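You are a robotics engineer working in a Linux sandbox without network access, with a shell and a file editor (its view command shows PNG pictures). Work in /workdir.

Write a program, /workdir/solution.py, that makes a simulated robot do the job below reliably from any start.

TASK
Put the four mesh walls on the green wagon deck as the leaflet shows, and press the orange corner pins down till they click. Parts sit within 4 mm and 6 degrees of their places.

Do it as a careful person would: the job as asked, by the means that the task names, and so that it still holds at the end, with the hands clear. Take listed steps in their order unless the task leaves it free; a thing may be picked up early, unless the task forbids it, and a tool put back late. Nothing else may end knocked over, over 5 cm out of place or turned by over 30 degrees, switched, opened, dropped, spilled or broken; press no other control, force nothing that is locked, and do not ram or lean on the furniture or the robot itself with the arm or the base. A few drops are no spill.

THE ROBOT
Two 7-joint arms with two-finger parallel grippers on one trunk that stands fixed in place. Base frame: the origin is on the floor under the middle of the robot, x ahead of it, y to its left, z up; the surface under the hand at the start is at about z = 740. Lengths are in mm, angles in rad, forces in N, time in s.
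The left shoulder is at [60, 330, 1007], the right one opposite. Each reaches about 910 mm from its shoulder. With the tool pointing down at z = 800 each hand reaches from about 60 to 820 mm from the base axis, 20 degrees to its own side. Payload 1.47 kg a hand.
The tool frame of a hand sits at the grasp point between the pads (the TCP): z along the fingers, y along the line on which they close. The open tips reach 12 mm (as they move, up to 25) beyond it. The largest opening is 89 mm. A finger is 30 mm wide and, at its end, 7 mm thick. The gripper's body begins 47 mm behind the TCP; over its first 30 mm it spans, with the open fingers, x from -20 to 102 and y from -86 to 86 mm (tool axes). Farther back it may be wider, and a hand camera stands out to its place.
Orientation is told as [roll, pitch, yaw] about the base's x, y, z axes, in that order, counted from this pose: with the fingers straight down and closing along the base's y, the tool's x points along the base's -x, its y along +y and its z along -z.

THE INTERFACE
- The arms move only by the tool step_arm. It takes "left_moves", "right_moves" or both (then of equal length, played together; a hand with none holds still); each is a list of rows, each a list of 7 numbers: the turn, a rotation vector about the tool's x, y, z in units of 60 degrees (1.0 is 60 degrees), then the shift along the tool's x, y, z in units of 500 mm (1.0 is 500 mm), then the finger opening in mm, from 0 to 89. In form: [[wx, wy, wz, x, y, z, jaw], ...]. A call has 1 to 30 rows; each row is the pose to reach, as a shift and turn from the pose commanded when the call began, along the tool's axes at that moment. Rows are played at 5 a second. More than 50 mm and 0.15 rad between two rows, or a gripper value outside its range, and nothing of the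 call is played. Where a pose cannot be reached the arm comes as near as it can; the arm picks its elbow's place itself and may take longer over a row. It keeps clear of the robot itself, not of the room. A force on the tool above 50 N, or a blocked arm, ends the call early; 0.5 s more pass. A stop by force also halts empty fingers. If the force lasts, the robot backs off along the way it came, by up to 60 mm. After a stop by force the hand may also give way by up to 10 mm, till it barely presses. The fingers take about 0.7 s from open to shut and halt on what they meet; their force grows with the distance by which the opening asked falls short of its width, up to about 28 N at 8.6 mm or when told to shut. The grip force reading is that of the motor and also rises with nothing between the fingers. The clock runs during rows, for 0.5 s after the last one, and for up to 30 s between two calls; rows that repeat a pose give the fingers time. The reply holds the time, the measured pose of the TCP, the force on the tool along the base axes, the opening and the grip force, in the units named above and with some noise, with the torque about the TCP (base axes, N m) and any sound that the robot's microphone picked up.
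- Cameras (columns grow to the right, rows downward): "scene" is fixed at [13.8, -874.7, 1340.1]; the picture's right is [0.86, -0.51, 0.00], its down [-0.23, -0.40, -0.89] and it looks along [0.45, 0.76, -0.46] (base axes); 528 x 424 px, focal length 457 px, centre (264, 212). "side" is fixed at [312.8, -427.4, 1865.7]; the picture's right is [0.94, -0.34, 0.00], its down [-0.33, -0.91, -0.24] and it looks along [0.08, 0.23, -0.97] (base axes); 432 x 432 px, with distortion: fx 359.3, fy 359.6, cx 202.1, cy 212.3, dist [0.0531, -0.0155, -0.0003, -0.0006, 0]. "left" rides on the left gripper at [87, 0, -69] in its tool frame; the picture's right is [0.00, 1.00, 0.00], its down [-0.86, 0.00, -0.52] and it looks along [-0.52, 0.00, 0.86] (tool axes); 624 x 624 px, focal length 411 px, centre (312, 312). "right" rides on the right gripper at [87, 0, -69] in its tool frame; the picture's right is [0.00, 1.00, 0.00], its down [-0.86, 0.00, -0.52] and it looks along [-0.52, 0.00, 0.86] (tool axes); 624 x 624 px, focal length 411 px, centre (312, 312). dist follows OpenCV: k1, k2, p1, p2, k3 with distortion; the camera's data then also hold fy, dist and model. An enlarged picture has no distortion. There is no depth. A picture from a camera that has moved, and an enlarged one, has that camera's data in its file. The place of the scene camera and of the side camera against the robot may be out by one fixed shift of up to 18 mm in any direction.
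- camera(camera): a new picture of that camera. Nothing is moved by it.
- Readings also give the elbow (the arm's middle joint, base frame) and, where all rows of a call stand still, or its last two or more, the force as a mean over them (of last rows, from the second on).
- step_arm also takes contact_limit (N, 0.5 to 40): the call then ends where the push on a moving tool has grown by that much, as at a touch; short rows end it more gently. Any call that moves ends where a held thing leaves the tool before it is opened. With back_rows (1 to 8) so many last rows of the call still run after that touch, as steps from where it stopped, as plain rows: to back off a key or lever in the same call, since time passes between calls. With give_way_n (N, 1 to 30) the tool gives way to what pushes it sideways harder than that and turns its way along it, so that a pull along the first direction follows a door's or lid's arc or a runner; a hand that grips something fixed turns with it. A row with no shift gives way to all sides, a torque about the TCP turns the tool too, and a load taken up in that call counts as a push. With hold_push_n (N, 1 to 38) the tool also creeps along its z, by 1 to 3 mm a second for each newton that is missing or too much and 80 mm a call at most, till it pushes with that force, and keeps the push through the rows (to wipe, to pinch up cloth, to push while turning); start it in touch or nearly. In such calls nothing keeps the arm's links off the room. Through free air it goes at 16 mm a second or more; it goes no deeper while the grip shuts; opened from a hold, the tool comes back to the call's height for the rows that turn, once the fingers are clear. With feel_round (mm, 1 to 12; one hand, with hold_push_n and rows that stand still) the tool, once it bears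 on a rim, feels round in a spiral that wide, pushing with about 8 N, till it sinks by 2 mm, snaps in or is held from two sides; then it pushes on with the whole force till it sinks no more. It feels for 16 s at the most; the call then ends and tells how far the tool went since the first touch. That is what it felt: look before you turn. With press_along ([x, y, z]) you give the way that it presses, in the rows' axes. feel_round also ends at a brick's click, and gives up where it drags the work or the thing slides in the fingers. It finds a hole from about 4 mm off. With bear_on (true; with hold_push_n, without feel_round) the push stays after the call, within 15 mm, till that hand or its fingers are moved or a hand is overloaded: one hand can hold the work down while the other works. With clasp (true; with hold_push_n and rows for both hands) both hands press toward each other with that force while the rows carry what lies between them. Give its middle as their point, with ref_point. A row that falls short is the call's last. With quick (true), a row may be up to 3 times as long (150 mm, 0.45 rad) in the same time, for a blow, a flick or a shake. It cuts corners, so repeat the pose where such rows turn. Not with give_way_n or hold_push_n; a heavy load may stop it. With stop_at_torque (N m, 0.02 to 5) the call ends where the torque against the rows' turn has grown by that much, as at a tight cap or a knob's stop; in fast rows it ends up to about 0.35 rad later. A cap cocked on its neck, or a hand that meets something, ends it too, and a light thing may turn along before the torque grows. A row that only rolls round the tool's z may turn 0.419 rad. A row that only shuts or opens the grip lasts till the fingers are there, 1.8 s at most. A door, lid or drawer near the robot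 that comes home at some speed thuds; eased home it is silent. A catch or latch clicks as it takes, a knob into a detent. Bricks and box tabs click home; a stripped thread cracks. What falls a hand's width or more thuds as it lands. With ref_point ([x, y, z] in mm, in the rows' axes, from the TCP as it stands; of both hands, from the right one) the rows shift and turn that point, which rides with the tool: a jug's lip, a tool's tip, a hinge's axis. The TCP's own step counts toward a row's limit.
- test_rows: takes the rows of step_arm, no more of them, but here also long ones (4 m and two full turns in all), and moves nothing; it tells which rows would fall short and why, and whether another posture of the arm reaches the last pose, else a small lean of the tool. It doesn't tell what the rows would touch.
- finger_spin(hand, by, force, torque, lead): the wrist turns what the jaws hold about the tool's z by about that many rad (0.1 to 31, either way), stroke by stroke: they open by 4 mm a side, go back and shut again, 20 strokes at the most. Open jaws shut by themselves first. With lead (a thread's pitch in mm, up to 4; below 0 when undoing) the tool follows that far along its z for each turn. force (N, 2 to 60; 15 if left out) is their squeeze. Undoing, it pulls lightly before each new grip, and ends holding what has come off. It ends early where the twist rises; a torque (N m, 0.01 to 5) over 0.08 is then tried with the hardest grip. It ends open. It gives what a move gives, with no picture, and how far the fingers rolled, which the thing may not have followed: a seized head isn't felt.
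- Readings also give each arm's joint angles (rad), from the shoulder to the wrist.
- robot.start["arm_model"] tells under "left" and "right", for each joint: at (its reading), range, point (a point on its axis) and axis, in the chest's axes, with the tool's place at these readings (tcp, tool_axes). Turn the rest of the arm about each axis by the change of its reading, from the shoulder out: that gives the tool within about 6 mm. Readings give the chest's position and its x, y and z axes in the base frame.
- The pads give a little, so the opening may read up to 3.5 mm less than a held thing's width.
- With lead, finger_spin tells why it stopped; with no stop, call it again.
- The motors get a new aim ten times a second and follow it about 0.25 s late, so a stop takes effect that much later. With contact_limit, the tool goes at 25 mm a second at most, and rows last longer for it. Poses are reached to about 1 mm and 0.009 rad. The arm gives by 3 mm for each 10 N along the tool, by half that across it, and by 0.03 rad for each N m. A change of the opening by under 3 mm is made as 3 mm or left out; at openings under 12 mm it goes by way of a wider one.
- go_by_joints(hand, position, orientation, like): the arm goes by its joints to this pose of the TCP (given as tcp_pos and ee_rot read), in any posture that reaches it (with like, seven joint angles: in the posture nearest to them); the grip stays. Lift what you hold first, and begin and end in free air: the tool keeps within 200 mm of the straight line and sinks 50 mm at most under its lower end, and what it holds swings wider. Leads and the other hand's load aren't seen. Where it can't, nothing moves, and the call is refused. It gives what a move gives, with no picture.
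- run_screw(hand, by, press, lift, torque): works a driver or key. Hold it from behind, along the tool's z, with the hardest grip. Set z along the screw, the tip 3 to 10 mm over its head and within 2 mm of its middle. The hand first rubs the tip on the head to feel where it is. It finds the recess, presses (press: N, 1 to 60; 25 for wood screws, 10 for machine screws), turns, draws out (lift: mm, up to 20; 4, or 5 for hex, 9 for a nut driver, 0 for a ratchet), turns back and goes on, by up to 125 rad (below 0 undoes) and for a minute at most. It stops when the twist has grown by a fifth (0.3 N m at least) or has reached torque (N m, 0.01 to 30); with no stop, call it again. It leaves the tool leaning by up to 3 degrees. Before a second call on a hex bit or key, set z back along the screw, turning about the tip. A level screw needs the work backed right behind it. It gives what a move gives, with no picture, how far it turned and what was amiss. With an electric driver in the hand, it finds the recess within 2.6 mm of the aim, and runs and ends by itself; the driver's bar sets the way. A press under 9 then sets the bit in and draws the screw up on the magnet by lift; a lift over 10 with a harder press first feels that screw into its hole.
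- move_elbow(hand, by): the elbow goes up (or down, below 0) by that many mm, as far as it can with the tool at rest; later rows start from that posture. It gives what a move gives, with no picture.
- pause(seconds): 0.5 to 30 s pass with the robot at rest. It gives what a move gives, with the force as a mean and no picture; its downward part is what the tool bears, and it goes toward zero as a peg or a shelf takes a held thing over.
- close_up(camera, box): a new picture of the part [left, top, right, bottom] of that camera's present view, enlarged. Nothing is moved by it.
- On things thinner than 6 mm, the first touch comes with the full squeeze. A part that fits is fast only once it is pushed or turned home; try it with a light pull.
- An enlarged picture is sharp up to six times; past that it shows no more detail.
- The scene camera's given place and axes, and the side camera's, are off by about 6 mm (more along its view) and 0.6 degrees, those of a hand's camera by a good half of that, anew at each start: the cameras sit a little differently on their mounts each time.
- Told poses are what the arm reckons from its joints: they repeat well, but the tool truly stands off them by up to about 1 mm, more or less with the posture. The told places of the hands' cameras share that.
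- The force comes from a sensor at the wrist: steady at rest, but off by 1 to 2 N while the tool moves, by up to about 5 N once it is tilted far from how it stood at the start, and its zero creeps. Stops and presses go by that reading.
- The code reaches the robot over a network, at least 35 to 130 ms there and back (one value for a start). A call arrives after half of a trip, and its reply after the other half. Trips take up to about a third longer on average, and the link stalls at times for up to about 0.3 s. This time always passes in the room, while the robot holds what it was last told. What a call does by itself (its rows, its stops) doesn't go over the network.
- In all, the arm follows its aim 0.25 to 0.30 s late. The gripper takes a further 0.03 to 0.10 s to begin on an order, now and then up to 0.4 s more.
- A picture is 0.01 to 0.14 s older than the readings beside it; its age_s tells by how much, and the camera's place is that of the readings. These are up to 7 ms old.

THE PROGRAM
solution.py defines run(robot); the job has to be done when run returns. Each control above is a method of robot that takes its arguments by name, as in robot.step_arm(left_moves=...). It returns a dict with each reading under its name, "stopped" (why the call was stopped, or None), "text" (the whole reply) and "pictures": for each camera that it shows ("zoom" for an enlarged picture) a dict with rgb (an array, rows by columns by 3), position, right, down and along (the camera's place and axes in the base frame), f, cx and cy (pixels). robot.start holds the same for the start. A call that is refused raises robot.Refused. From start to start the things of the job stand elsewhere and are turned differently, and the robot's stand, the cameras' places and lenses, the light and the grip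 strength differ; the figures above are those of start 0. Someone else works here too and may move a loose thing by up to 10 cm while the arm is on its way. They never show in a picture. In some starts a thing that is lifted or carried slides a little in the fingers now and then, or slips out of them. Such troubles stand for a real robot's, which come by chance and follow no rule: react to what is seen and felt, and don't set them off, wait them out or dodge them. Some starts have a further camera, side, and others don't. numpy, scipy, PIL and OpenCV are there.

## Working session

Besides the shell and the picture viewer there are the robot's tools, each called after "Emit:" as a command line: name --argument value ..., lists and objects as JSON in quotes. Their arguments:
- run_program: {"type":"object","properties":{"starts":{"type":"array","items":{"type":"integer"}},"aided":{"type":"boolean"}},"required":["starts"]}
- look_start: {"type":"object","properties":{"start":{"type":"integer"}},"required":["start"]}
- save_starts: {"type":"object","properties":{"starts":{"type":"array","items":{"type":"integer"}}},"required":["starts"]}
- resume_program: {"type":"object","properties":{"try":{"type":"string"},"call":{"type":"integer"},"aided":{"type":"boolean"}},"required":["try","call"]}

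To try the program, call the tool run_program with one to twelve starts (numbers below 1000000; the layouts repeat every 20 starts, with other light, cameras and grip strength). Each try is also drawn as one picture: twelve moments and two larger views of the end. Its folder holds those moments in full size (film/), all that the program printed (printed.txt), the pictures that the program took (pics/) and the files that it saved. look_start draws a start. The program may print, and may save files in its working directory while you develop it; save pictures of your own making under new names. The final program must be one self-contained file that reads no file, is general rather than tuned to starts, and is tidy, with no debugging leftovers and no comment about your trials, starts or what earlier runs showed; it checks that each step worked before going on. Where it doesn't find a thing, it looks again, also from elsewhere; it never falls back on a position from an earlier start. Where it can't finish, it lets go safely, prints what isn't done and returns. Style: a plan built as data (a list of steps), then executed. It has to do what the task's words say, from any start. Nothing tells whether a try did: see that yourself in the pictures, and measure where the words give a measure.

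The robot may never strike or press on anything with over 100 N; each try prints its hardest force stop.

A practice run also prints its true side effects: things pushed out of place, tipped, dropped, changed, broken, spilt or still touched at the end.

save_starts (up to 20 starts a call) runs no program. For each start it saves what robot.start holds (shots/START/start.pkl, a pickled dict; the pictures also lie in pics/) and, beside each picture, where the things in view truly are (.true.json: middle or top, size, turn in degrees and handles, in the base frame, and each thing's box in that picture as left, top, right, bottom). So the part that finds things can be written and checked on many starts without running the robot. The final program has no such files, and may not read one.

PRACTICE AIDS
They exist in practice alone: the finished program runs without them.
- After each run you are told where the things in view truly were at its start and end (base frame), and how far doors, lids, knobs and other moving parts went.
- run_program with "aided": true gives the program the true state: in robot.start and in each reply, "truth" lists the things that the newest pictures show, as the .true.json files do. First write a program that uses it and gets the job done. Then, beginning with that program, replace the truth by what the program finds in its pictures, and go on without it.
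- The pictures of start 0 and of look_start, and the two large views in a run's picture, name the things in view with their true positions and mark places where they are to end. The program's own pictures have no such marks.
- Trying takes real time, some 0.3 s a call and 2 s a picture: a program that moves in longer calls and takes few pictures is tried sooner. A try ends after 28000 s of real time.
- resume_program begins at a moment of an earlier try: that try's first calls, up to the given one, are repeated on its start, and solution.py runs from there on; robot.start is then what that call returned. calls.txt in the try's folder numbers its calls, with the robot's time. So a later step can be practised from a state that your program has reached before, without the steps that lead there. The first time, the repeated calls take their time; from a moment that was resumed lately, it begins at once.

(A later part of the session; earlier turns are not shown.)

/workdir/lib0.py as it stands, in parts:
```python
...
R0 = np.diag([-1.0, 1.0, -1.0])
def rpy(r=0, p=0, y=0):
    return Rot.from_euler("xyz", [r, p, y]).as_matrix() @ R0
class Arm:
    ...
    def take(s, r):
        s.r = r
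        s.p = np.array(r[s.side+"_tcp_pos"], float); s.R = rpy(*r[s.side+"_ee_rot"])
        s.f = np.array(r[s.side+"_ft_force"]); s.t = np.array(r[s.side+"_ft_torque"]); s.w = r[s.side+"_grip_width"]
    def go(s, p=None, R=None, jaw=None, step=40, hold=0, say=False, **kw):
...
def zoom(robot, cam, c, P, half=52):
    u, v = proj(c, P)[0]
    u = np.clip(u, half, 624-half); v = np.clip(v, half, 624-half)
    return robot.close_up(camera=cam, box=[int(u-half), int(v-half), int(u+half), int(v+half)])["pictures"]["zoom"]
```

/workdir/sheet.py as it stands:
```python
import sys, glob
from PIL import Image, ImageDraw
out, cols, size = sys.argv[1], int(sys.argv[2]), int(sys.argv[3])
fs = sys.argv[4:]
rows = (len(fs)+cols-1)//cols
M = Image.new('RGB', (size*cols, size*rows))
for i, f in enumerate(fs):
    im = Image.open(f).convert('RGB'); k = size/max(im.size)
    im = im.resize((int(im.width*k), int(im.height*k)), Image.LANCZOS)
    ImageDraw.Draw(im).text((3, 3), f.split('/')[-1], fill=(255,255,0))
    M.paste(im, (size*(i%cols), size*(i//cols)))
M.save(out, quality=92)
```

```bash
cd /workdir; cat lib0.py > solution.py; cat >> solution.py <<'EOF'
def things(r):
    T = r["truth"]; return T["things"] if isinstance(T, dict) else T
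def sound(r):
    return [l for l in r["text"].split("\n") if not l.startswith(("left","right","chest","time_s"))]
def run(robot):
    T = things(robot.start)
    D = np.array([t for t in T if t["name"]=="wagon deck"][0]["centre"]); D[2]=772
    A = {1: Arm(robot,"left"), -1: Arm(robot,"right")}
    def home(s): return np.array([400, s*400, 1080.])
    order = [1,-1] if A[1].p[1] > -A[-1].p[1] else [-1,1]
    for s in order:
        a = A[s]
        r = robot.go_by_joints(hand=a.side, position=home(s).tolist(), orientation=[0,0,float(np.pi)], like=[-0.2,-.4,0,2.1,0,1.43,-0.2])
        a.take(r); a.cp, a.cR = home(s), rpy(0,0,np.pi); print(r["time_s"], a.p, r[a.side+"_joint angles"], sound(r))
    def near(name, p):
        r = robot.camera(camera="scene")
        c = [t for t in things(r) if t["name"]==name]
        t = min(c, key=lambda t: np.linalg.norm(np.array(t["centre"])-p))
        return t
    def settle(a, p):
        a.go(p, hold=1)
        a.go(a.cp + (p - a.p)*[1,1,0], hold=1)
        return a.cp - p
    def wall(s, name, src, dst, yaw):
        a = A[s]; R = rpy(0,0,yaw)
        src = D+src; dst = D+dst
        a.go([*src[:2], 990], R, jaw=40)
        a.go([*src[:2], 862], hold=1)
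        a.go(jaw=0, hold=3)
        a.go([*src[:2], 900], step=12)
        a.go([*src[:2], 1010])
        a.go([*dst[:2], 1010])
        off = settle(a, np.array([*dst[:2], 890]))
        t = near(name, a.p-[0,0,50]); print("HELD", np.array(t["centre"])-a.p, t["yaw"], t["tilt"])
        r = a.go(np.array([*dst[:2], 858])+off, step=5, contact_limit=8); print(sound(r), a.p)
        a.go(jaw=40, hold=2)
        a.go([*a.cp[:2], 1010])
        t = near(name, dst+[0,0,40]); print("PLACED", np.array(t["centre"])-dst, t["yaw"], t["tilt"], t["foot_top_z"], r[a.side+"_joint angles"])
        a.go(home(s), rpy(0,0,np.pi))
    def pin(s, src, dst):
        a = A[s]; src = D+src; dst = D+dst
        a.go([*src[:2], 990], jaw=45)
        a.go([*src[:2], 891], hold=1)
        a.go(jaw=0, hold=3)
        robot.camera(camera=a.side)
        a.go([*src[:2], 945], step=12)
        a.go([*src[:2], 1040])
        a.go([*dst[:2], 1040])
        off = settle(a, np.array([*dst[:2], 1020]))
        robot.camera(camera=a.side)
        t = near("corner pin", a.p-[0,0,70]); print("HELD", np.array(t["centre"])-a.p, t["yaw"], t["tilt"])
        r = a.go(np.array([*dst[:2], 890])+off, step=10, contact_limit=8); print(sound(r), a.p, r[a.side+"_joint angles"])
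        t = near("corner pin", a.p-[0,0,70]); print("IN", np.array(t["centre"])-dst, t["yaw"], t["tilt"], t["foot_top_z"])
        a.go(jaw=45, hold=2)
        a.go([*a.cp[:2], 945])
        a.go(jaw=0, hold=2)
        r = a.go([*a.cp[:2], 900], step=5, contact_limit=38); print(sound(r), a.p)
        a.go([*a.cp[:2], 1010])
        t = near("corner pin", dst+[0,0,60]); print("PLACED", np.array(t["centre"])-dst, t["yaw"], t["tilt"], t["foot_top_z"])
    for s in (1,-1): wall(s, "short mesh end", [-5,s*285,0], [0,s*200,0], np.pi)
    s = 1 if D[1] < 0 else -1
    wall(s, "long mesh side", [177,s*220,0], [-115,0,0], s*np.pi/2)
    wall(-s, "long mesh side", [177,-s*220,0], [115,0,0], -s*np.pi/2)
    for s in (1,-1):
        pin(s, [-66,s*365,0], [-115,s*200,0])
        pin(s, [24,s*365,0], [115,s*200,0])
        A[s].go(home(s))
EOF
```

```text
(no output)
```

Emit:
run_program --starts '[4]' --aided true

```text
start 4: the program ran to its end; ended at 187 s after 136 calls; force stops 0; side effects: wg pin is still touched; picture: runs/004_start4/film.png
truly, at the start (base frame, mm): short mesh end middle [369.0, 285.0, 811.0], turned 0.0 degrees; long mesh side middle [551.0, 220.0, 811.0], turned -90.0 degrees; short mesh end middle [369.0, -285.0, 811.0], turned 0.0 degrees; long mesh side middle [551.0, -220.0, 811.0], turned -90.0 degrees; corner pin middle [308.0, 365.0, 819.0], turned -90.0 degrees; corner pin middle [398.0, 365.0, 819.0], turned -90.0 degrees; corner pin middle [308.0, -365.0, 819.0], turned -90.0 degrees; corner pin middle [398.0, -365.0, 819.0], turned -90.0 degrees; wagon deck middle [374.0, 0.0, 762.0], turned -90.0 degrees; wagon bed kit board middle [403.0, 0.0, 768.0], turned -90.0 degrees
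truly, at the end (base frame, mm): short mesh end middle [337.0, 171.0, 820.0], turned 2.0 degrees; long mesh side middle [459.0, -25.0, 814.0], turned -88.0 degrees; short mesh end middle [350.0, -229.0, 820.0], turned 1.0 degrees; long mesh side middle [229.0, -33.0, 826.0], turned -88.0 degrees; corner pin middle [225.0, 167.0, 875.0], turned -99.0 degrees; corner pin middle [393.0, 400.0, 1054.0], turned -99.0 degrees; corner pin middle [239.0, -232.0, 887.0], turned -86.0 degrees; corner pin middle [479.0, -200.0, 826.0], turned -90.0 degrees
0.1 0.4 0.5] [-0.04  0.02 -0.01] w 44.4 None
right t 163.2 want [ 398. -365.  891.] err [-0.3 -0.6  3.1] rot [-0.001  0.003  0.002] f [ 0.5  0.2 -0.2] [-0.02  0.09 -0.01] w 44.4 None
right t 165.0 want [ 398. -365.  891.] err [-0.3 -0.5  3. ] rot [-0.001  0.001  0.002] f [ 1.   0.5 -0.3] [ 0.04  0.12 -0.01] w 20.0 None
right t 166.6 want [ 398. -365.  945.] err [ 0.1 -0.7  2.9] rot [-0.001  0.003  0.002] f [ 0.8  0.2 -0.2] [-0.02  0.13 -0.01] w 20.0 None
right t 167.8 want [ 398. -365. 1040.] err [ 0.5 -0.6  3. ] rot [-0.001  0.005  0.002] f [ 1.  -0.1 -0.2] [ 0.02  0.15 -0.01] w 20.0 None
right t 169.3 want [ 489. -200. 1040.] err [ 1.  -0.2  2.6] rot [-0.003  0.003  0.002] f [ 0.4  0.  -0.6] [ 0.01  0.07 -0.01] w 20.0 None
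right t 170.3 want [ 489. -200. 1020.] err [ 0.9 -0.5  2.5] rot [-0.001  0.001  0.002] f [ 0.7  0.4 -0.1] [-0.05  0.12 -0.01] w 20.0 None
right t 171.3 want [ 488.1 -199.5 1020. ] err [ 0.7 -0.9  2.5] rot [-0.001  0.003  0.002] f [ 0.4  0.  -0.5] [ 0.01  0.08 -0.01] w 20.0 None
HELD [ -1.8   0.4 -74.5] -89.0 1
right t 177.3 want [ 488.1 -199.5  890. ] err [ 1.2 -0.6 10.9] rot [-0.001 -0.     0.001] f [ 0.9  0.3 -0.5] [-0.04  0.15 -0.01] w 20.0 stopped in row 13 (right hand): the force on the tool changed by as much as was asked; the commanded pose now lies on the row's line, as far along as the tool got
["stopped in row 13 (right hand): the force on the tool changed by as much as was asked; the commanded pose now lies on the row's line, as far along as the tool got"] [ 489.3 -200.1  900.9] [-0.033, 0.009, 0.328, 2.232, -0.01, 0.895, 0.298]
IN [-7.  0. 54.] -90.0 7 [759.0, 894.0]
right t 178.7 want [ 489.3 -200.1  900.9] err [-0.9  0.   0. ] rot [0. 0. 0.] f [0.9 0.5 0. ] [-0.06  0.14 -0.01] w 44.8 None
right t 179.7 want [ 489.3 -200.1  945. ] err [-1.  -0.2 -0.1] rot [0. 0. 0.] f [ 0.6  0.2 -0.3] [-0.03  0.11  0.  ] w 44.8 None
right t 181.2 want [ 489.3 -200.1  945. ] err [-1.  -0.1  0. ] rot [0. 0. 0.] f [ 0.5  0.3 -0.1] [-0.03  0.09  0.  ] w 0.0 None
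right t 183.6 want [ 489.3 -200.1  900. ] err [ 4.   0.4 14.9] rot [ 0.0031 -0.02    0.001 ] f [-1.2 -2.4 22.8] [0.06 0.15 0.08] w 0.0 None
[] [ 493.3 -199.7  914.9]
right t 184.8 want [ 489.3 -200.1 1010. ] err [-0.8 -0.1 -0.6] rot [-0.001 -0.     0.001] f [ 0.6 -0.3  0. ] [ 0.06  0.06 -0.01] w 0.0 None
PLACED [-10.   0.  54.] -90.0 4 [759.0, 894.0]
right t 186.6 want [ 400. -400. 1080.] err [-1.1 -0.1  0.7] rot [ 0.001 -0.002  0.001] f [ 0.6  0.5 -0.4] [-0.07  0.1   0.  ] w 0.0 None
```

```bash
cd /workdir; cut -c1-230 runs/004_start4/printed.txt | head -42
```

```text
3.6 [ 400.1  399.9 1080.3] [-0.171, -0.445, -0.026, 2.143, -0.009, 1.442, -0.197] []
6.8 [ 399.7 -400.7 1080.4] [-0.192, -0.447, -0.012, 2.145, -0.003, 1.44, -0.201] []
left t 8.2 want [369. 285. 990.] err [ 0.   0.  -0.2] rot [ 0.003  -0.     -0.0026] f [0.  0.2 0.1] [-0.04  0.01  0.  ] w 40.0 None
left t 9.8 want [369. 285. 862.] err [ 0.4 -0.5  0.1] rot [ 0.      0.002  -0.0016] f [0.  0.  0.1] [ 0.   -0.01  0.01] w 40.0 None
left t 11.5 want [369. 285. 862.] err [ 0.4 -0.5  0.1] rot [-0.002  -0.      0.0004] f [ 0.  -0.1  0.1] [-0.02  0.    0.01] w 11.6 None
left t 12.9 want [369. 285. 900.] err [-0.4 -0.2  0. ] rot [ 0.      0.002  -0.0016] f [ 0.   0.3 -2.6] [-0.04  0.    0.  ] w 11.6 None
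left t 14.1 want [ 369.  285. 1010.] err [-0.7 -0.2 -0.1] rot [-0.      0.002   0.0004] f [ 0.2  0.4 -3.1] [-0.06  0.02  0.  ] w 11.6 None
left t 15.2 want [ 374.  200. 1010.] err [-0.6 -0.8  0.1] rot [ 0.      0.002  -0.0016] f [ 0.   0.3 -2.8] [-0.05  0.01  0.  ] w 11.6 None
left t 16.6 want [374. 200. 890.] err [ 0.3 -0.3 -0.1] rot [ 0.      0.     -0.0016] f [ 0.  -0.1 -2.5] [0.01 0.01 0.  ] w 11.6 None
left t 17.6 want [373.7 200.3 890. ] err [ 0.6 -0.5  0. ] rot [ 0.      0.002  -0.0016] f [ 0.  -0.1 -2.6] [0.01 0.   0.01] w 11.6 None
HELD [ -0.3   0.2 -51. ] 0.0 0
left t 19.8 want [373.7 200.3 858. ] err [0.7 0.1 6.2] rot [ 0.      0.002  -0.0016] f [-0.2  0.2 -2.1] [-0.03 -0.02  0.  ] w 11.6 stopped in row 7 (left hand): the force on the tool changed by as much as was asked; the commanded 
["stopped in row 7 (left hand): the force on the tool changed by as much as was asked; the commanded pose now lies on the row's line, as far along as the tool got"] [374.4 200.4 864.2]
left t 21.4 want [374.4 200.4 864.2] err [-0.9 -0.1 -0.1] rot [0. 0. 0.] f [-0.1  0.   0.3] [ 0.01 -0.01  0.  ] w 40.0 None
left t 22.7 want [ 374.4  200.4 1010. ] err [-1.8 -0.1  0.4] rot [-0.    -0.002  0.   ] f [-0.1  0.2  0.4] [-0.03 -0.01  0.  ] w 40.0 None
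PLACED [ 0.  0. 41.] 0.0 0 [755.0, 872.0] [-0.009, -0.298, 0.407, 2.646, 0.168, 0.78, 0.262]
left t 24.5 want [ 400.  400. 1080.] err [-1.9  0.3  0.1] rot [-0.002   0.002  -0.0016] f [0.1 0.1 0.2] [-0.01 -0.01  0.  ] w 40.0 None
right t 25.9 want [ 369. -285.  990.] err [ 0.  -0.3  0.1] rot [-0.     -0.004  -0.0016] f [ 0.2 -0.6 -0.1] [0.1  0.02 0.01] w 40.4 None
right t 27.5 want [ 369. -285.  862.] err [-0.1  0.   0.5] rot [ 0.003  -0.004  -0.0016] f [ 0.2 -0.5 -0.1] [0.07 0.03 0.01] w 40.4 None
right t 29.3 want [ 369. -285.  862.] err [-0.4  0.   0.4] rot [ 0.002  -0.004  -0.0016] f [-1.5 -0.4  0.4] [ 0.05 -0.02  0.  ] w 11.6 None
right t 30.8 want [ 369. -285.  900.] err [-0.1 -0.3  0.5] rot [ 0.003  -0.004  -0.0016] f [ 0.1 -0.4 -2.7] [0.07 0.01 0.  ] w 11.6 None
right t 31.9 want [ 369. -285. 1010.] err [-0.3 -1.   0.2] rot [ 0.003  -0.002  -0.0016] f [ 0.6 -0.6 -2.6] [0.09 0.1  0.  ] w 11.6 None
right t 33.1 want [ 374. -200. 1010.] err [-0.2  0.6  0.6] rot [ 0.003  -0.004  -0.0016] f [ 0.1 -0.4 -2.6] [0.07 0.01 0.01] w 11.6 None
right t 34.5 want [ 374. -200.  890.] err [0.3 0.3 0.6] rot [ 0.003  -0.004  -0.0016] f [ 0.  -0.1 -2.6] [0.03 0.   0.01] w 11.6 None
right t 35.4 want [ 373.7 -200.3  890. ] err [0.6 0.5 0.7] rot [ 0.003  -0.004  -0.0016] f [ 0.5 -0.2 -2.8] [0.05 0.07 0.01] w 11.6 None
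HELD [ -0.3  -0.2 -50.7] 0.0 0
right t 37.6 want [ 373.7 -200.3  858. ] err [0.4 0.2 6.5] rot [ 0.002  -0.004  -0.0016] f [-0.2  0.  -2.5] [ 0.01 -0.02 -0.01] w 11.6 stopped in row 7 (right hand): the force on the tool changed by as much as was asked; the comma
["stopped in row 7 (right hand): the force on the tool changed by as much as was asked; the commanded pose now lies on the row's line, as far along as the tool got"] [ 374.1 -200.1  864.5]
right t 39.0 want [ 374.1 -200.1  864.5] err [0.1 0.  0. ] rot [0. 0. 0.] f [ 0.1  0.1 -0.2] [ 0.    0.01 -0.01] w 40.0 None
right t 40.4 want [ 374.1 -200.1 1010. ] err [-0.3 -0.5  0.6] rot [ 0.001 -0.002  0.   ] f [ 0.2 -0.1  0.3] [0.04 0.02 0.01] w 40.0 None
PLACED [ 0.  0. 41.] 0.0 0 [755.0, 872.0] [0.003, -0.304, 0.394, 2.651, 0.168, 0.775, 0.265]
right t 42.4 want [ 400. -400. 1080.] err [ 0.8 -0.8 -0.1] rot [ 0.002  -0.002  -0.0004] f [ 0.4 -0.1 -0.4] [0.03 0.05 0.  ] w 40.0 None
right t 45.5 want [ 551. -220.  990.] err [0.8 0.  0. ] rot [0.003  0.005  0.0048] f [ 0.5  0.2 -0.1] [-0.01  0.09  0.  ] w 40.0 None
right t 47.1 want [ 551. -220.  862.] err [ 0.   0.6 -0.9] rot [0.002  0.002  0.0028] f [ 0.5 -0.5  0.1] [ 0.08  0.08 -0.01] w 40.0 None
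right t 48.9 want [ 551. -220.  862.] err [-0.1  0.4  0.1] rot [0.002  0.002  0.0018] f [ 0.2 -0.5  0.2] [ 0.04  0.04 -0.06] w 11.6 None
right t 50.2 want [ 551. -220.  900.] err [-0.3  0.1 -0.2] rot [0.004  0.002  0.0038] f [ 0.6 -0.4 -4.3] [ 0.07  0.1  -0.02] w 11.6 None
right t 51.5 want [ 551. -220. 1010.] err [-0.3  0.1 -0.1] rot [0.002  0.002  0.0038] f [ 0.5 -0.4 -4. ] [0.07 0.07 0.  ] w 11.6 None
right t 54.3 want [ 259.    0. 1010.] err [-0.7 -0.8  0.1] rot [0.002  0.002  0.0038] f [ 0.  -0.3 -4.3] [0.04 0.   0.  ] w 11.6 None
right t 55.6 want [259.   0. 890.] err [-0.9 -0.9 -0.2] rot [0.002  0.002  0.0038] f [ 0.6 -0.5 -4.4] [0.1  0.09 0.  ] w 11.6 None
right t 56.6 want [259.9   0.9 890. ] err [-0.6 -0.8 -0.6] rot [0.002  0.002  0.0038] f [ 0.3 -0.3 -4.2] [0.06 0.04 0.01] w 11.6 None
HELD [ -0.3  -0.1 -50.4] -90.0 0
right t 58.8 want [259.9   0.9 858. ] err [-0.5 -0.8  6.4] rot [0.004  0.002  0.0038] f [ 0.  -0.5 -2.1] [ 0.01 -0.02  0.02] w 11.6 stopped in row 7 (right hand): the force on the tool changed by as much as was asked; the commande
```

View /workdir/runs/004_start4/film.png

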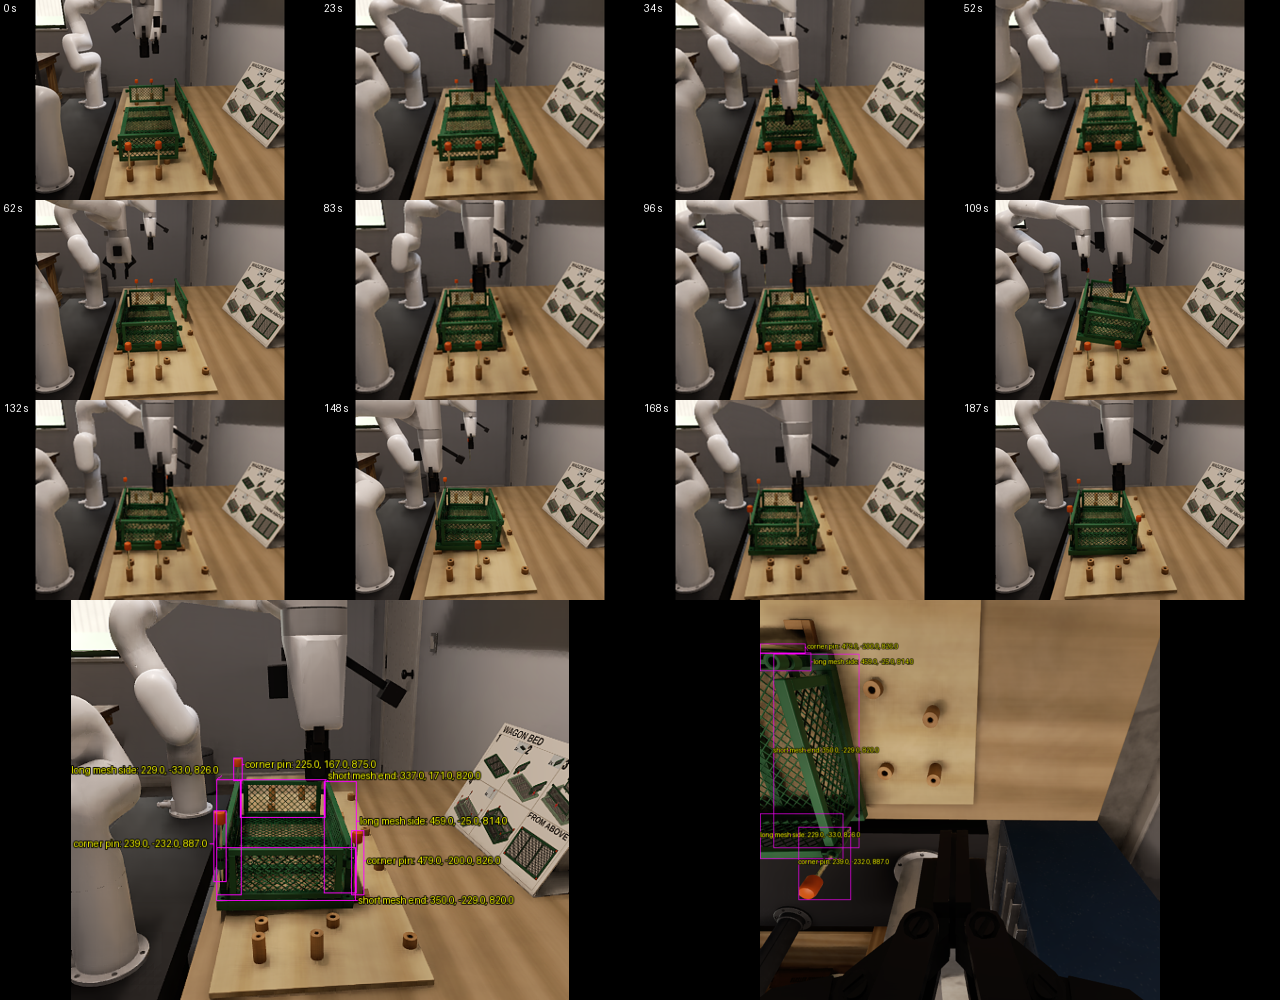

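```bash
cd /workdir; cut -c1-330 runs/004_start4/printed.txt | sed -n 43,100p | grep -v "^left t 7[0-9]\|^left t 6" | sed 's/the force on the tool changed by as much as was asked//; s/the commanded pose now lies on the row.s line, as far along as the tool got//'
```

```text
["stopped in row 7 (right hand): ; "] [2.594e+02 1.000e-01 8.644e+02]
right t 60.4 want [2.594e+02 1.000e-01 8.644e+02] err [-0.1 -0.1 -0.1] rot [0. 0. 0.] f [ 0.2 -0.2  0. ] [0.04 0.03 0.01] w 40.0 None
right t 61.7 want [2.594e+02 1.000e-01 1.010e+03] err [-0.6  0.7 -0.4] rot [0.002 0.    0.   ] f [ 0.4 -0.9 -0.6] [0.14 0.06 0.01] w 40.0 None
PLACED [ 0.  0. 41.] -90.0 0 [755.0, 872.0] [0.463, -0.145, 0.564, 2.499, 0.117, 0.768, -0.637]
right t 65.0 want [ 400. -400. 1080.] err [-1.   0.2  1.9] rot [-0.002  -0.003  -0.0016] f [-0.3 -0.4  0.2] [ 0.07 -0.02  0.  ] w 40.0 None
HELD [  0.8  -0.1 -51.9] -90.0 0
left t 80.5 want [ 4.919e+02 -3.000e-01  8.580e+02] err [-2.2  0.1  6.9] rot [ 0.      0.003  -0.0018] f [-0.3  0.3 -2.8] [-0.15  0.   -0.04] w 11.6 stopped in row 7 (left hand): ; 
["stopped in row 7 (left hand): ; "] [ 4.897e+02 -2.000e-01  8.649e+02]
left t 82.0 want [ 4.897e+02 -2.000e-01  8.649e+02] err [ 0.  -0.1  0. ] rot [0. 0. 0.] f [-0.1  0.   0.6] [-0.01 -0.01  0.  ] w 40.0 None
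left t 83.4 want [ 4.897e+02 -2.000e-01  1.010e+03] err [-1.   0.4 -0.7] rot [0. 0. 0.] f [-0.1  0.2  0. ] [-0.02 -0.02  0.  ] w 40.0 None
PLACED [ 0.  0. 41.] -90.0 0 [755.0, 872.0] [0.408, 0.363, 0.271, 1.888, -0.119, 0.908, -0.836]
left t 86.6 want [ 400.  400. 1080.] err [-1.1  0.7  0.4] rot [ 0.002  -0.005   0.0006] f [-0.1 -0.1  0.4] [ 0.03 -0.02  0.01] w 40.0 None
left t 88.0 want [308. 365. 990.] err [-0.9 -0.3 -0.2] rot [ 0.003  -0.007   0.0004] f [0.1 0.2 0.5] [-0.03  0.03  0.01] w 45.2 None
left t 89.4 want [308. 365. 891.] err [-1.2 -0.4 -0.1] rot [0.002  0.002  0.0006] f [0.1 0.3 0.2] [-0.04  0.01  0.01] w 45.2 None
left t 91.1 want [308. 365. 891.] err [-1.2 -0.4  0. ] rot [0.     0.     0.0006] f [0.  0.1 0.2] [-0.05  0.01  0.01] w 20.0 None
left t 92.8 want [308. 365. 945.] err [-0.9 -0.6  0.5] rot [ 0.002  -0.001   0.0004] f [-0.1  0.4  0. ] [-0.06 -0.01  0.01] w 20.0 None
left t 93.9 want [ 308.  365. 1040.] err [-1.2 -0.1 -0.1] rot [0.002  0.     0.0004] f [-0.2  0.4 -0.1] [-0.06 -0.03  0.01] w 20.0 None
left t 95.5 want [ 259.  200. 1040.] err [-1.1 -0.7 -1. ] rot [ 0.002  -0.     -0.0004] f [0.4 0.1 0.5] [-0.02  0.05  0.01] w 20.0 None
left t 96.5 want [ 259.  200. 1020.] err [-1.4 -0.4 -0.5] rot [ 0.002  -0.     -0.0004] f [-0.1  0.4 -0.1] [-0.06 -0.01  0.01] w 20.0 None
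left t 97.4 want [ 260.4  200.4 1020. ] err [-1.1  0.2 -0.4] rot [ 0.002  -0.     -0.0004] f [-0.3  0.   0. ] [-0.01 -0.05  0.01] w 20.0 None
HELD [  0.7   0.4 -71.6] -90.0 0
left t 100.9 want [260.4 200.4 890. ] err [-0.6 -0.7 69.7] rot [ 0.      0.002  -0.0004] f [-0.2 -0.3 -6.2] [-0.05  0.    0.01] w 20.0 stopped in row 7 (left hand): ; 
["stopped in row 7 (left hand): ; "] [259.8 199.7 959.7] [0.108, -0.923, 0.379, 2.728, 0.309, 1.314, 0.262]
IN [  1.   0. 116.] -90.0 1 [821.0, 955.0]
left t 102.7 want [259.8 199.7 959.7] err [ 0.3 -0.2  0.4] rot [ 0.002 -0.    -0.   ] f [-0.1  0.1  0.2] [-0.02 -0.02  0.01] w 44.8 None
left t 103.5 want [259.8 199.7 945. ] err [-0.3  0.7  2.6] rot [0.004 0.001 0.001] f [0.  0.2 0.5] [-0.04  0.    0.01] w 44.8 None
left t 105.1 want [259.8 199.7 945. ] err [-0.3  0.7  2.8] rot [0.004 0.    0.001] f [0.  0.3 0.6] [0.   0.   0.01] w 19.6 None
left t 107.5 want [259.8 199.7 900. ] err [ 3.  -1.4 14.2] rot [ 0.002  -0.012  -0.0012] f [-1.6  2.2 19.8] [ 0.1  -0.03  0.01] w 19.6 None
[] [262.8 198.3 914.2]
left t 108.6 want [ 259.8  199.7 1010. ] err [-1.4 -0.4 -7.9] rot [ 0.      0.015  -0.0032] f [  6.6  -8.2 -21.4] [-0.08  0.08 -0.08] w 19.6 None
PLACED [ 13.  -1. 151.] -102.0 1 [856.0, 990.0]
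left t 110.4 want [398. 365. 990.] err [0.  1.7 3.2] rot [-0.002   0.     -0.0032] f [0.1 0.1 0.4] [-0.02  0.01  0.01] w 44.8 None
left t 111.8 want [398. 365. 891.] err [-0.1  0.9  3.6] rot [-0.     -0.002  -0.0032] f [-0.1  0.4  0.4] [-0.07 -0.02  0.01] w 44.8 None
left t 113.6 want [398. 365. 891.] err [-0.1  0.8  3.7] rot [-0.     -0.002  -0.0032] f [-0.2  0.3  0.3] [-0.07 -0.05  0.  ] w 20.0 None
left t 115.2 want [398. 365. 945.] err [-0.5  0.7  3.6] rot [-0.     -0.002  -0.0032] f [-0.4 -0.1  0. ] [ 0.01 -0.07  0.  ] w 20.0 None
left t 116.4 want [ 398.  365. 1040.] err [-0.3  0.7  3. ] rot [ 0.     -0.     -0.0032] f [-0.2  0.5 -0.3] [-0.07 -0.04  0.02] w 20.0 None
left t 118.7 want [ 489.  200. 1040.] err [-0.5  1.7  3.7] rot [-0.     -0.002  -0.0032] f [-0.3  0.3  0.1] [-0.04 -0.04  0.01] w 20.0 None
left t 119.7 want [ 489.  200. 1020.] err [-0.3  1.7  4.6] rot [-0.     -0.002  -0.0032] f [ 0.2  0.3 -0.3] [-0.06  0.    0.02] w 20.0 None
left t 120.7 want [ 489.3  198.3 1020. ] err [-0.3  1.3  4.3] rot [-0.     -0.002  -0.0032] f [-0.1  0.2 -0.1] [-0.04 -0.03  0.01] w 20.0 None
HELD [ -6.    0.4 -75.3] -90.0 0
left t 124.1 want [489.3 198.3 890. ] err [-0.4  1.1 74.9] rot [ 0.003  -0.006  -0.0032] f [-1.1  0.2 -4.7] [ 0.02 -0.05  0.  ] w 20.0 stopped in row 7 (left hand): ; 
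["stopped in row 7 (left hand): ; "] [488.9 199.4 964.9] [0.031, -0.07, 0.26, 2.122, 0.016, 1.084, 0.281]
IN [ -5.   1. 117.] -90.0 1 [822.0, 956.0]
left t 126.9 want [488.9 199.4 964.9] err [-0.2 -0.9 -0.1] rot [0. 0. 0.] f [0.  0.4 0.4] [-0.05 -0.01  0.01] w 44.4 None
left t 127.7 want [488.9 199.4 945. ] err [ 0.3 -0.6  2.6] rot [0. 0. 0.] f [ 0.3 -0.1  0.5] [0.   0.05 0.01] w 44.4 None
left t 129.3 want [488.9 199.4 945. ] err [-0.1 -0.5  2.2] rot [ 0.002 -0.     0.   ] f [-0.1  0.1  0.4] [ 0.01 -0.02  0.01] w 19.6 None
left t 131.6 want [488.9 199.4 900. ] err [ 3.2 -1.5 10.4] rot [-0.003 -0.003  0.002] f [-0.3  0.9 12.5] [0.01 0.12 0.02] w 16.4 None
[] [492.1 197.9 910.4]
left t 132.8 want [ 488.9  199.4 1010. ] err [0.3 0.  1.5] rot [-0.003  0.004 -0.   ] f [-0.2  0.2 -1.1] [-0.02 -0.03  0.01] w 16.8 None
PLACED [ -7.   1. 212.] -98.0 2 [917.0, 1051.0]
```

```bash
cd /workdir; awk '$2>85 && $2<112' runs/004_start4/calls.txt | tr '\n' ';'; ls runs/004_start4/pics/*.png | tr '\n' ' '; grep -A1 "HELD\|^IN\|PLACED" runs/004_start4/printed.txt | tail -22 | cut -c1-150
```

```text
58 86.6 s step_arm;59 88.0 s step_arm;60 89.4 s step_arm;61 91.1 s step_arm;62 91.2 s camera;63 92.8 s step_arm;64 93.9 s step_arm;65 95.5 s step_arm;66 96.5 s step_arm;67 97.4 s step_arm;68 97.5 s camera;69 97.5 s camera;70 100.9 s step_arm;71 100.9 s camera;72 102.7 s step_arm;73 103.5 s step_arm;74 105.1 s step_arm;75 107.5 s step_arm;76 108.6 s step_arm;77 108.7 s camera;78 110.4 s step_arm;79 111.8 s step_arm;runs/004_start4/pics/000_left.png runs/004_start4/pics/000_right.png runs/004_start4/pics/000_scene.png runs/004_start4/pics/000_side.png runs/004_start4/pics/013_scene.png runs/004_start4/pics/018_scene.png runs/004_start4/pics/030_scene.png runs/004_start4/pics/034_scene.png runs/004_start4/pics/047_scene.png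 runs/004_start4/pics/052_scene.png runs/004_start4/pics/064_scene.png runs/004_start4/pics/069_scene.png runs/004_start4/pics/075_left.png runs/004_start4/pics/082_left.png runs/004_start4/pics/083_scene.png runs/004_start4/pics/085_scene.png runs/004_start4/pics/092_scene.png runs/004_start4/pics/096_left.png runs/004_start4/pics/103_left.png runs/004_start4/pics/104_scene.png runs/004_start4/pics/106_scene.png runs/004_start4/pics/113_scene.png runs/004_start4/pics/119_right.png runs/004_start4/pics/126_right.png runs/004_start4/pics/127_scene.png runs/004_start4/pics/129_scene.png runs/004_start4/pics/135_scene.png runs/004_start4/pics/139_right.png runs/004_start4/pics/146_right.png runs/004_start4/pics/147_scene.png runs/004_start4/pics/149_scene.png runs/004_start4/pics/155_scene.png left t 126.9 want [488.9 199.4 964.9] err [-0.2 -0.9 -0.1] rot [0. 0. 0.] f [0.  0.4 0.4] [-0.05 -0.01  0.01] w 44.4 None
--
PLACED [ -7.   1. 212.] -98.0 2 [917.0, 1051.0]
left t 135.4 want [ 400.  400. 1080.] err [-0.2 -0.5  2.1] rot [-0.003  0.003  0.002] f [0.  0.3 0.1] [-0.04  0.    0.02] w 16.8 None
--
HELD [ -0.5   0.4 -73.3] -90.0 0
right t 150.8 want [ 259.6 -201.   890. ] err [-1.4  0.7 82.3] rot [-0.002  -0.005   0.0036] f [ 0.6  0.2 -6.3] [0.12 0.07 0.  ] w 20.0 stopped in row
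--
IN [ -2.   0. 127.] -90.0 1 [832.0, 966.0]
right t 152.6 want [ 258.2 -200.3  972.3] err [0.4 0.3 0.2] rot [-0.002 -0.    -0.   ] f [0.6 0.3 0.2] [-0.04  0.09 -0.01] w 44.8 None
--
PLACED [ -5.  -6. 208.] -89.0 9 [912.0, 1048.0]
right t 161.1 want [ 398. -365.  990.] err [0.2 0.1 2.9] rot [-0.002 -0.002 -0.   ] f [0.1 0.4 0.5] [-0.04  0.02 -0.01] w 44.4 None
--
HELD [ -1.8   0.4 -74.5] -89.0 1
right t 177.3 want [ 488.1 -199.5  890. ] err [ 1.2 -0.6 10.9] rot [-0.001 -0.     0.001] f [ 0.9  0.3 -0.5] [-0.04  0.15 -0.01] w 20.0 stopped in row
--
IN [-7.  0. 54.] -90.0 7 [759.0, 894.0]
right t 178.7 want [ 489.3 -200.1  900.9] err [-0.9  0.   0. ] rot [0. 0. 0.] f [0.9 0.5 0. ] [-0.06  0.14 -0.01] w 44.8 None
--
PLACED [-10.   0.  54.] -90.0 4 [759.0, 894.0]
right t 186.6 want [ 400. -400. 1080.] err [-1.1 -0.1  0.7] rot [ 0.001 -0.002  0.001] f [ 0.6  0.5 -0.4] [-0.07  0.1   0.  ] w 0.0 None
```

```bash
cd /workdir; cat >> lib0.py <<'EOF'
def things(r):
    T = r["truth"]; return T["things"] if isinstance(T, dict) else T
def sound(r):
    return [l for l in r["text"].split("\n") if not l.startswith(("left","right","chest","time_s"))]
def look_pose(cam, target, up=(0,0,1), flip=False):
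    """tool pose whose camera at cam looks at target; tool x side up"""
    a = np.array(target, float)-cam; a /= np.linalg.norm(a)
    r = np.cross(a, up); r /= np.linalg.norm(r)
    if flip: r = -r
    d = np.cross(a, r)
    C = np.stack([r, d, a], 1)
    Ct = np.array([[0,1,0],[-0.8558,0,-0.5172],[-0.5172,0,0.8558]]).T
    R = Rot.from_matrix(C @ Ct.T).as_matrix()
    return np.array(cam) - R @ np.array([87,0,-69.]), R
np.set_printoptions(suppress=True, precision=3, linewidth=200)
EOF
cat lib0.py > solution.py; cat >> solution.py <<'EOF'
def run(robot):
    L, R = Arm(robot,"left"), Arm(robot,"right"); R.jaw = 89
    p, M = look_pose(np.array([470,-90,1000.]), [259,200,860])
    print(p, Rot.from_matrix(M@R0).as_euler("xyz"))
    R.go([*p[:2],1060], M); R.go(p, M, hold=1)
    c = robot.camera(camera="right")["pictures"]["right"]
    zoom(robot,"right",c,[259,200,900])
    zoom(robot,"right",c,[259,200,850])
    x,y = L.cp[:2]
    L.go([x,y,1000], step=10, hold=2)
    for z in list(range(996,960,-4))+list(range(960,880,-5)):
        r = L.go([x,y,z], hold=2); print("   tip", L.p[2]-139, r.get("left_mean force"), sound(r))
        if z in (976, 955, 930, 900): zoom(robot,"right",c,[259,200,L.p[2]-110],70)
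        if L.f[2] > 30: break
    c = robot.camera(camera="right")["pictures"]["right"]
    print([t for t in things(robot.camera(camera="scene")) if t["centre"][1]>100])
EOF
```

```text
(no output)
```

Emit:
resume_program --try "runs/004_start4" --call 67 --aided true

```text
start 4: the program ran to its end; ended at 135 s after 37 calls; force stops 0; side effects: wg side is still touched; wg pin is still touched; picture: runs/005_start4/film.png
truly, at the start (base frame, mm): short mesh end middle [369.0, 285.0, 811.0], turned 0.0 degrees; long mesh side middle [551.0, 220.0, 811.0], turned -90.0 degrees; short mesh end middle [369.0, -285.0, 811.0], turned 0.0 degrees; long mesh side middle [551.0, -220.0, 811.0], turned -90.0 degrees; corner pin middle [308.0, 365.0, 819.0], turned -90.0 degrees; corner pin middle [398.0, 365.0, 819.0], turned -90.0 degrees; corner pin middle [308.0, -365.0, 819.0], turned -90.0 degrees; corner pin middle [398.0, -365.0, 819.0], turned -90.0 degrees; wagon deck middle [374.0, 0.0, 762.0], turned -90.0 degrees; wagon bed kit board middle [403.0, 0.0, 768.0], turned -90.0 degrees
truly, at the end (base frame, mm): short mesh end middle [375.0, 200.0, 814.0], turned 0.0 degrees; long mesh side middle [491.0, -1.0, 814.0], turned -90.0 degrees; short mesh end middle [375.0, -200.0, 813.0], turned 0.0 degrees; long mesh side middle [260.0, -1.0, 814.0], turned -90.0 degrees; corner pin middle [260.0, 199.0, 839.0], turned -91.0 degrees; corner pin middle [398.0, 365.0, 819.0], turned -90.0 degrees; corner pin middle [308.0, -365.0, 819.0], turned -90.0 degrees; corner pin middle [398.0, -365.0, 819.0], turned -90.0 degrees; wagon deck middle [374.0, 0.0, 762.0], turned -90.0 degrees; wagon bed kit board middle [403.0,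 0.0, 768.0], turned -90.0 degrees
eft t 121.6 want [259.3 200.4 940. ] err [ 3.9 -2.  13.6] rot [-0.003 -0.021 -0.002] f [ 1.3  1.1 23.3] [ 0.05 -0.09  0.  ] w 20.0 None
   tip 814.6 [1.21, 1.15, 23.0] []
left t 122.8 want [259.3 200.4 935. ] err [ 2.9 -1.7  9.6] rot [-0.001 -0.017 -0.002] f [ 0.5  1.3 16.3] [ 0.09 -0.16  0.01] w 20.0 None
   tip 805.6 [0.3, 1.07, 18.38] []
left t 124.0 want [259.3 200.4 930. ] err [ 2.6 -1.6  9.5] rot [-0.003 -0.016 -0.   ] f [-0.1  0.9 16.1] [ 0.01 -0.23  0.  ] w 20.0 None
   tip 800.5 [-0.04, 1.16, 17.74] []
left t 125.2 want [259.3 200.4 925. ] err [ 2.5 -1.9  9.3] rot [-0.001 -0.017 -0.002] f [ 0.4  1.6 15.7] [ 0.09 -0.22  0.01] w 20.0 None
   tip 795.3 [-0.21, 1.83, 17.58] []
left t 126.4 want [259.3 200.4 920. ] err [ 2.7 -1.7  9.3] rot [-0.003 -0.014 -0.002] f [-0.3  1.1 16.7] [ 0.   -0.16  0.01] w 20.0 None
   tip 790.3 [-1.1, 1.3, 18.88] []
left t 127.5 want [259.3 200.4 915. ] err [ 2.7 -1.6  9.1] rot [-0.001 -0.014 -0.002] f [ 0.   1.3 16.8] [ 0.08 -0.09  0.  ] w 20.0 None
   tip 785.1 [-1.54, 1.4, 19.28] []
left t 128.7 want [259.3 200.4 910. ] err [ 2.4 -1.9 10.5] rot [ 0.001 -0.014 -0.002] f [-2.6  1.7 18.6] [ 0.12 -0.06  0.01] w 20.0 None
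   tip 781.5 [-3.11, 1.86, 20.73] []
left t 129.9 want [259.3 200.4 905. ] err [ 2.2 -1.7 10.1] rot [-0.001 -0.015 -0.002] f [-1.3  1.6 17.9] [ 0.11 -0.16  0.01] w 20.0 None
   tip 776.1 [-2.88, 1.88, 20.75] []
left t 131.0 want [259.3 200.4 900. ] err [ 2.3 -2.3 10.9] rot [ 0.003 -0.014 -0.002] f [-3.5  2.5 21.1] [ 0.19 -0.04  0.01] w 20.0 None
   tip 771.9 [-4.37, 2.98, 23.23] []
left t 132.3 want [259.3 200.4 895. ] err [ 2.4 -1.7 10.5] rot [ 0.001 -0.012 -0.002] f [-3.3  2.3 19.8] [ 0.12 -0.07  0.01] w 20.0 None
   tip 766.5 [-4.41, 2.47, 22.29] []
left t 133.4 want [259.3 200.4 890. ] err [ 2.9 -2.  12.7] rot [ 0.003 -0.012 -0.002] f [-4.3  5.7 25.1] [0.23 0.01 0.02] w 20.0 None
   tip 763.7 [-4.34, 5.75, 25.11] []
left t 134.6 want [259.3 200.4 885. ] err [ 3.4 -2.1 12.8] rot [ 0.001 -0.016 -0.002] f [-2.8  3.1 25.4] [0.21 0.01 0.02] w 19.6 None
   tip 758.8 [-2.71, 3.21, 25.4] []
[{'name': 'short mesh end', 'centre': [375.0, 200.0, 814.0], 'size': [245.0, 15.0, 117.0], 'yaw': 0.0, 'tilt': 0, 'foot_top_z': [755.0, 872.0]}, {'name': 'corner pin', 'centre': [260.0, 199.0, 839.0], 'size': [20.0, 20.0, 134.0], 'yaw': -91.0, 'tilt': 3, 'foot_top_z': [771.0, 906.0]}, {'name': 'corner pin', 'centre': [398.0, 365.0, 819.0], 'size': [20.0, 20.0, 134.0], 'yaw': -90.0, 'tilt': 0, 'foot_top_z': [752.0, 885.0]}]
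```

```bash
cd /workdir; grep -v "^   tip" runs/005_start4/printed.txt | cut -c1-170 | head -22; python3 sheet.py v/a.jpg 4 480 $(ls runs/005_start4/pics/*.png | grep  "zoom\|right" | tail -8)
```

```text
[421.268 -23.022 926.047] [-3.142  1.399  2.2  ]
right t 102.0 want [ 421.3  -23.  1060. ] err [-0.5  0.  -0.3] rot [ 0.003 -0.002  0.001] f [ 0.5  0.3 -0.2] [0.03 0.02 0.02] w 88.8 None
right t 103.6 want [421.3 -23.  926. ] err [ 0.2  3.7 11.8] rot [-0.049 -0.061 -0.001] f [-2.4  3.7 28.3] [-2.33 -1.67 -0.04] w 88.8 None
left t 105.1 want [ 259.3  200.4 1000. ] err [-0.5  0.3 -0.1] rot [-0.003  0.001 -0.   ] f [-0.2 -0.6 -0.2] [-0.12  0.02  0.  ] w 20.0 None
left t 106.3 want [259.3 200.4 996. ] err [-0.5  0.2  0.5] rot [-0.003 -0.    -0.001] f [-0.3 -0.4 -0.2] [-0.1   0.02  0.  ] w 20.0 None
left t 107.5 want [259.3 200.4 992. ] err [-0.4  0.3  0.6] rot [-0.003 -0.    -0.001] f [-0.2 -0.3  0. ] [-0.1   0.03  0.01] w 20.0 None
left t 108.6 want [259.3 200.4 988. ] err [0.2 0.2 0.1] rot [-0.001  0.002 -0.001] f [-0.6 -0.2  0. ] [-0.08 -0.01  0.01] w 20.0 None
left t 109.8 want [259.3 200.4 984. ] err [-0.4  0.1  0.4] rot [-0.001 -0.    -0.001] f [-0.5  0.  -0.1] [-0.04  0.    0.01] w 20.0 None
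left t 111.0 want [259.3 200.4 980. ] err [-0.3  0.3  0.6] rot [-0.001 -0.    -0.001] f [-0.1  0.1  0. ] [-0.07  0.05  0.  ] w 20.0 None
left t 112.2 want [259.3 200.4 976. ] err [-0.6  0.3  0.1] rot [-0.001 -0.    -0.001] f [-0.3  0.1 -0.1] [-0.09  0.    0.01] w 20.0 None
left t 113.4 want [259.3 200.4 972. ] err [0.4 0.3 0.1] rot [-0.001 -0.    -0.001] f [-0.4 -0.1  0. ] [-0.01 -0.01  0.01] w 20.0 None
left t 114.5 want [259.3 200.4 968. ] err [-0.1  0.3 -0.1] rot [-0.001 -0.    -0.001] f [-0.6 -0.2  0.3] [-0.06 -0.03  0.01] w 20.0 None
left t 115.7 want [259.3 200.4 964. ] err [-0.1 -0.4  0.7] rot [ 0.001 -0.    -0.001] f [-0.4  0.3  0.9] [0.01 0.   0.01] w 20.0 None
left t 116.9 want [259.3 200.4 960. ] err [ 0.  -0.6  3.2] rot [ 0.001 -0.002 -0.001] f [-0.5  0.3  5.5] [0.05 0.05 0.01] w 20.0 None
left t 118.1 want [259.3 200.4 955. ] err [ 0.7 -0.6  3.1] rot [-0.003 -0.002 -0.   ] f [-0.7 -0.4  5.5] [-0.06  0.03  0.01] w 20.0 None
left t 119.3 want [259.3 200.4 950. ] err [ 1.2 -0.5  6.2] rot [-0.003 -0.006 -0.   ] f [-0.8  0.4 10.8] [-0.04  0.05  0.01] w 20.0 None
left t 120.5 want [259.3 200.4 945. ] err [ 2.6 -1.4 10.1] rot [-0.001 -0.014 -0.002] f [ 0.4  1.5 17.7] [0.08 0.02 0.02] w 20.0 None
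left t 121.6 want [259.3 200.4 940. ] err [ 3.9 -2.  13.6] rot [-0.003 -0.021 -0.002] f [ 1.3  1.1 23.3] [ 0.05 -0.09  0.  ] w 20.0 None
left t 122.8 want [259.3 200.4 935. ] err [ 2.9 -1.7  9.6] rot [-0.001 -0.017 -0.002] f [ 0.5  1.3 16.3] [ 0.09 -0.16  0.01] w 20.0 None
left t 124.0 want [259.3 200.4 930. ] err [ 2.6 -1.6  9.5] rot [-0.003 -0.016 -0.   ] f [-0.1  0.9 16.1] [ 0.01 -0.23  0.  ] w 20.0 None
left t 125.2 want [259.3 200.4 925. ] err [ 2.5 -1.9  9.3] rot [-0.001 -0.017 -0.002] f [ 0.4  1.6 15.7] [ 0.09 -0.22  0.01] w 20.0 None
left t 126.4 want [259.3 200.4 920. ] err [ 2.7 -1.7  9.3] rot [-0.003 -0.014 -0.002] f [-0.3  1.1 16.7] [ 0.   -0.16  0.01] w 20.0 None
```

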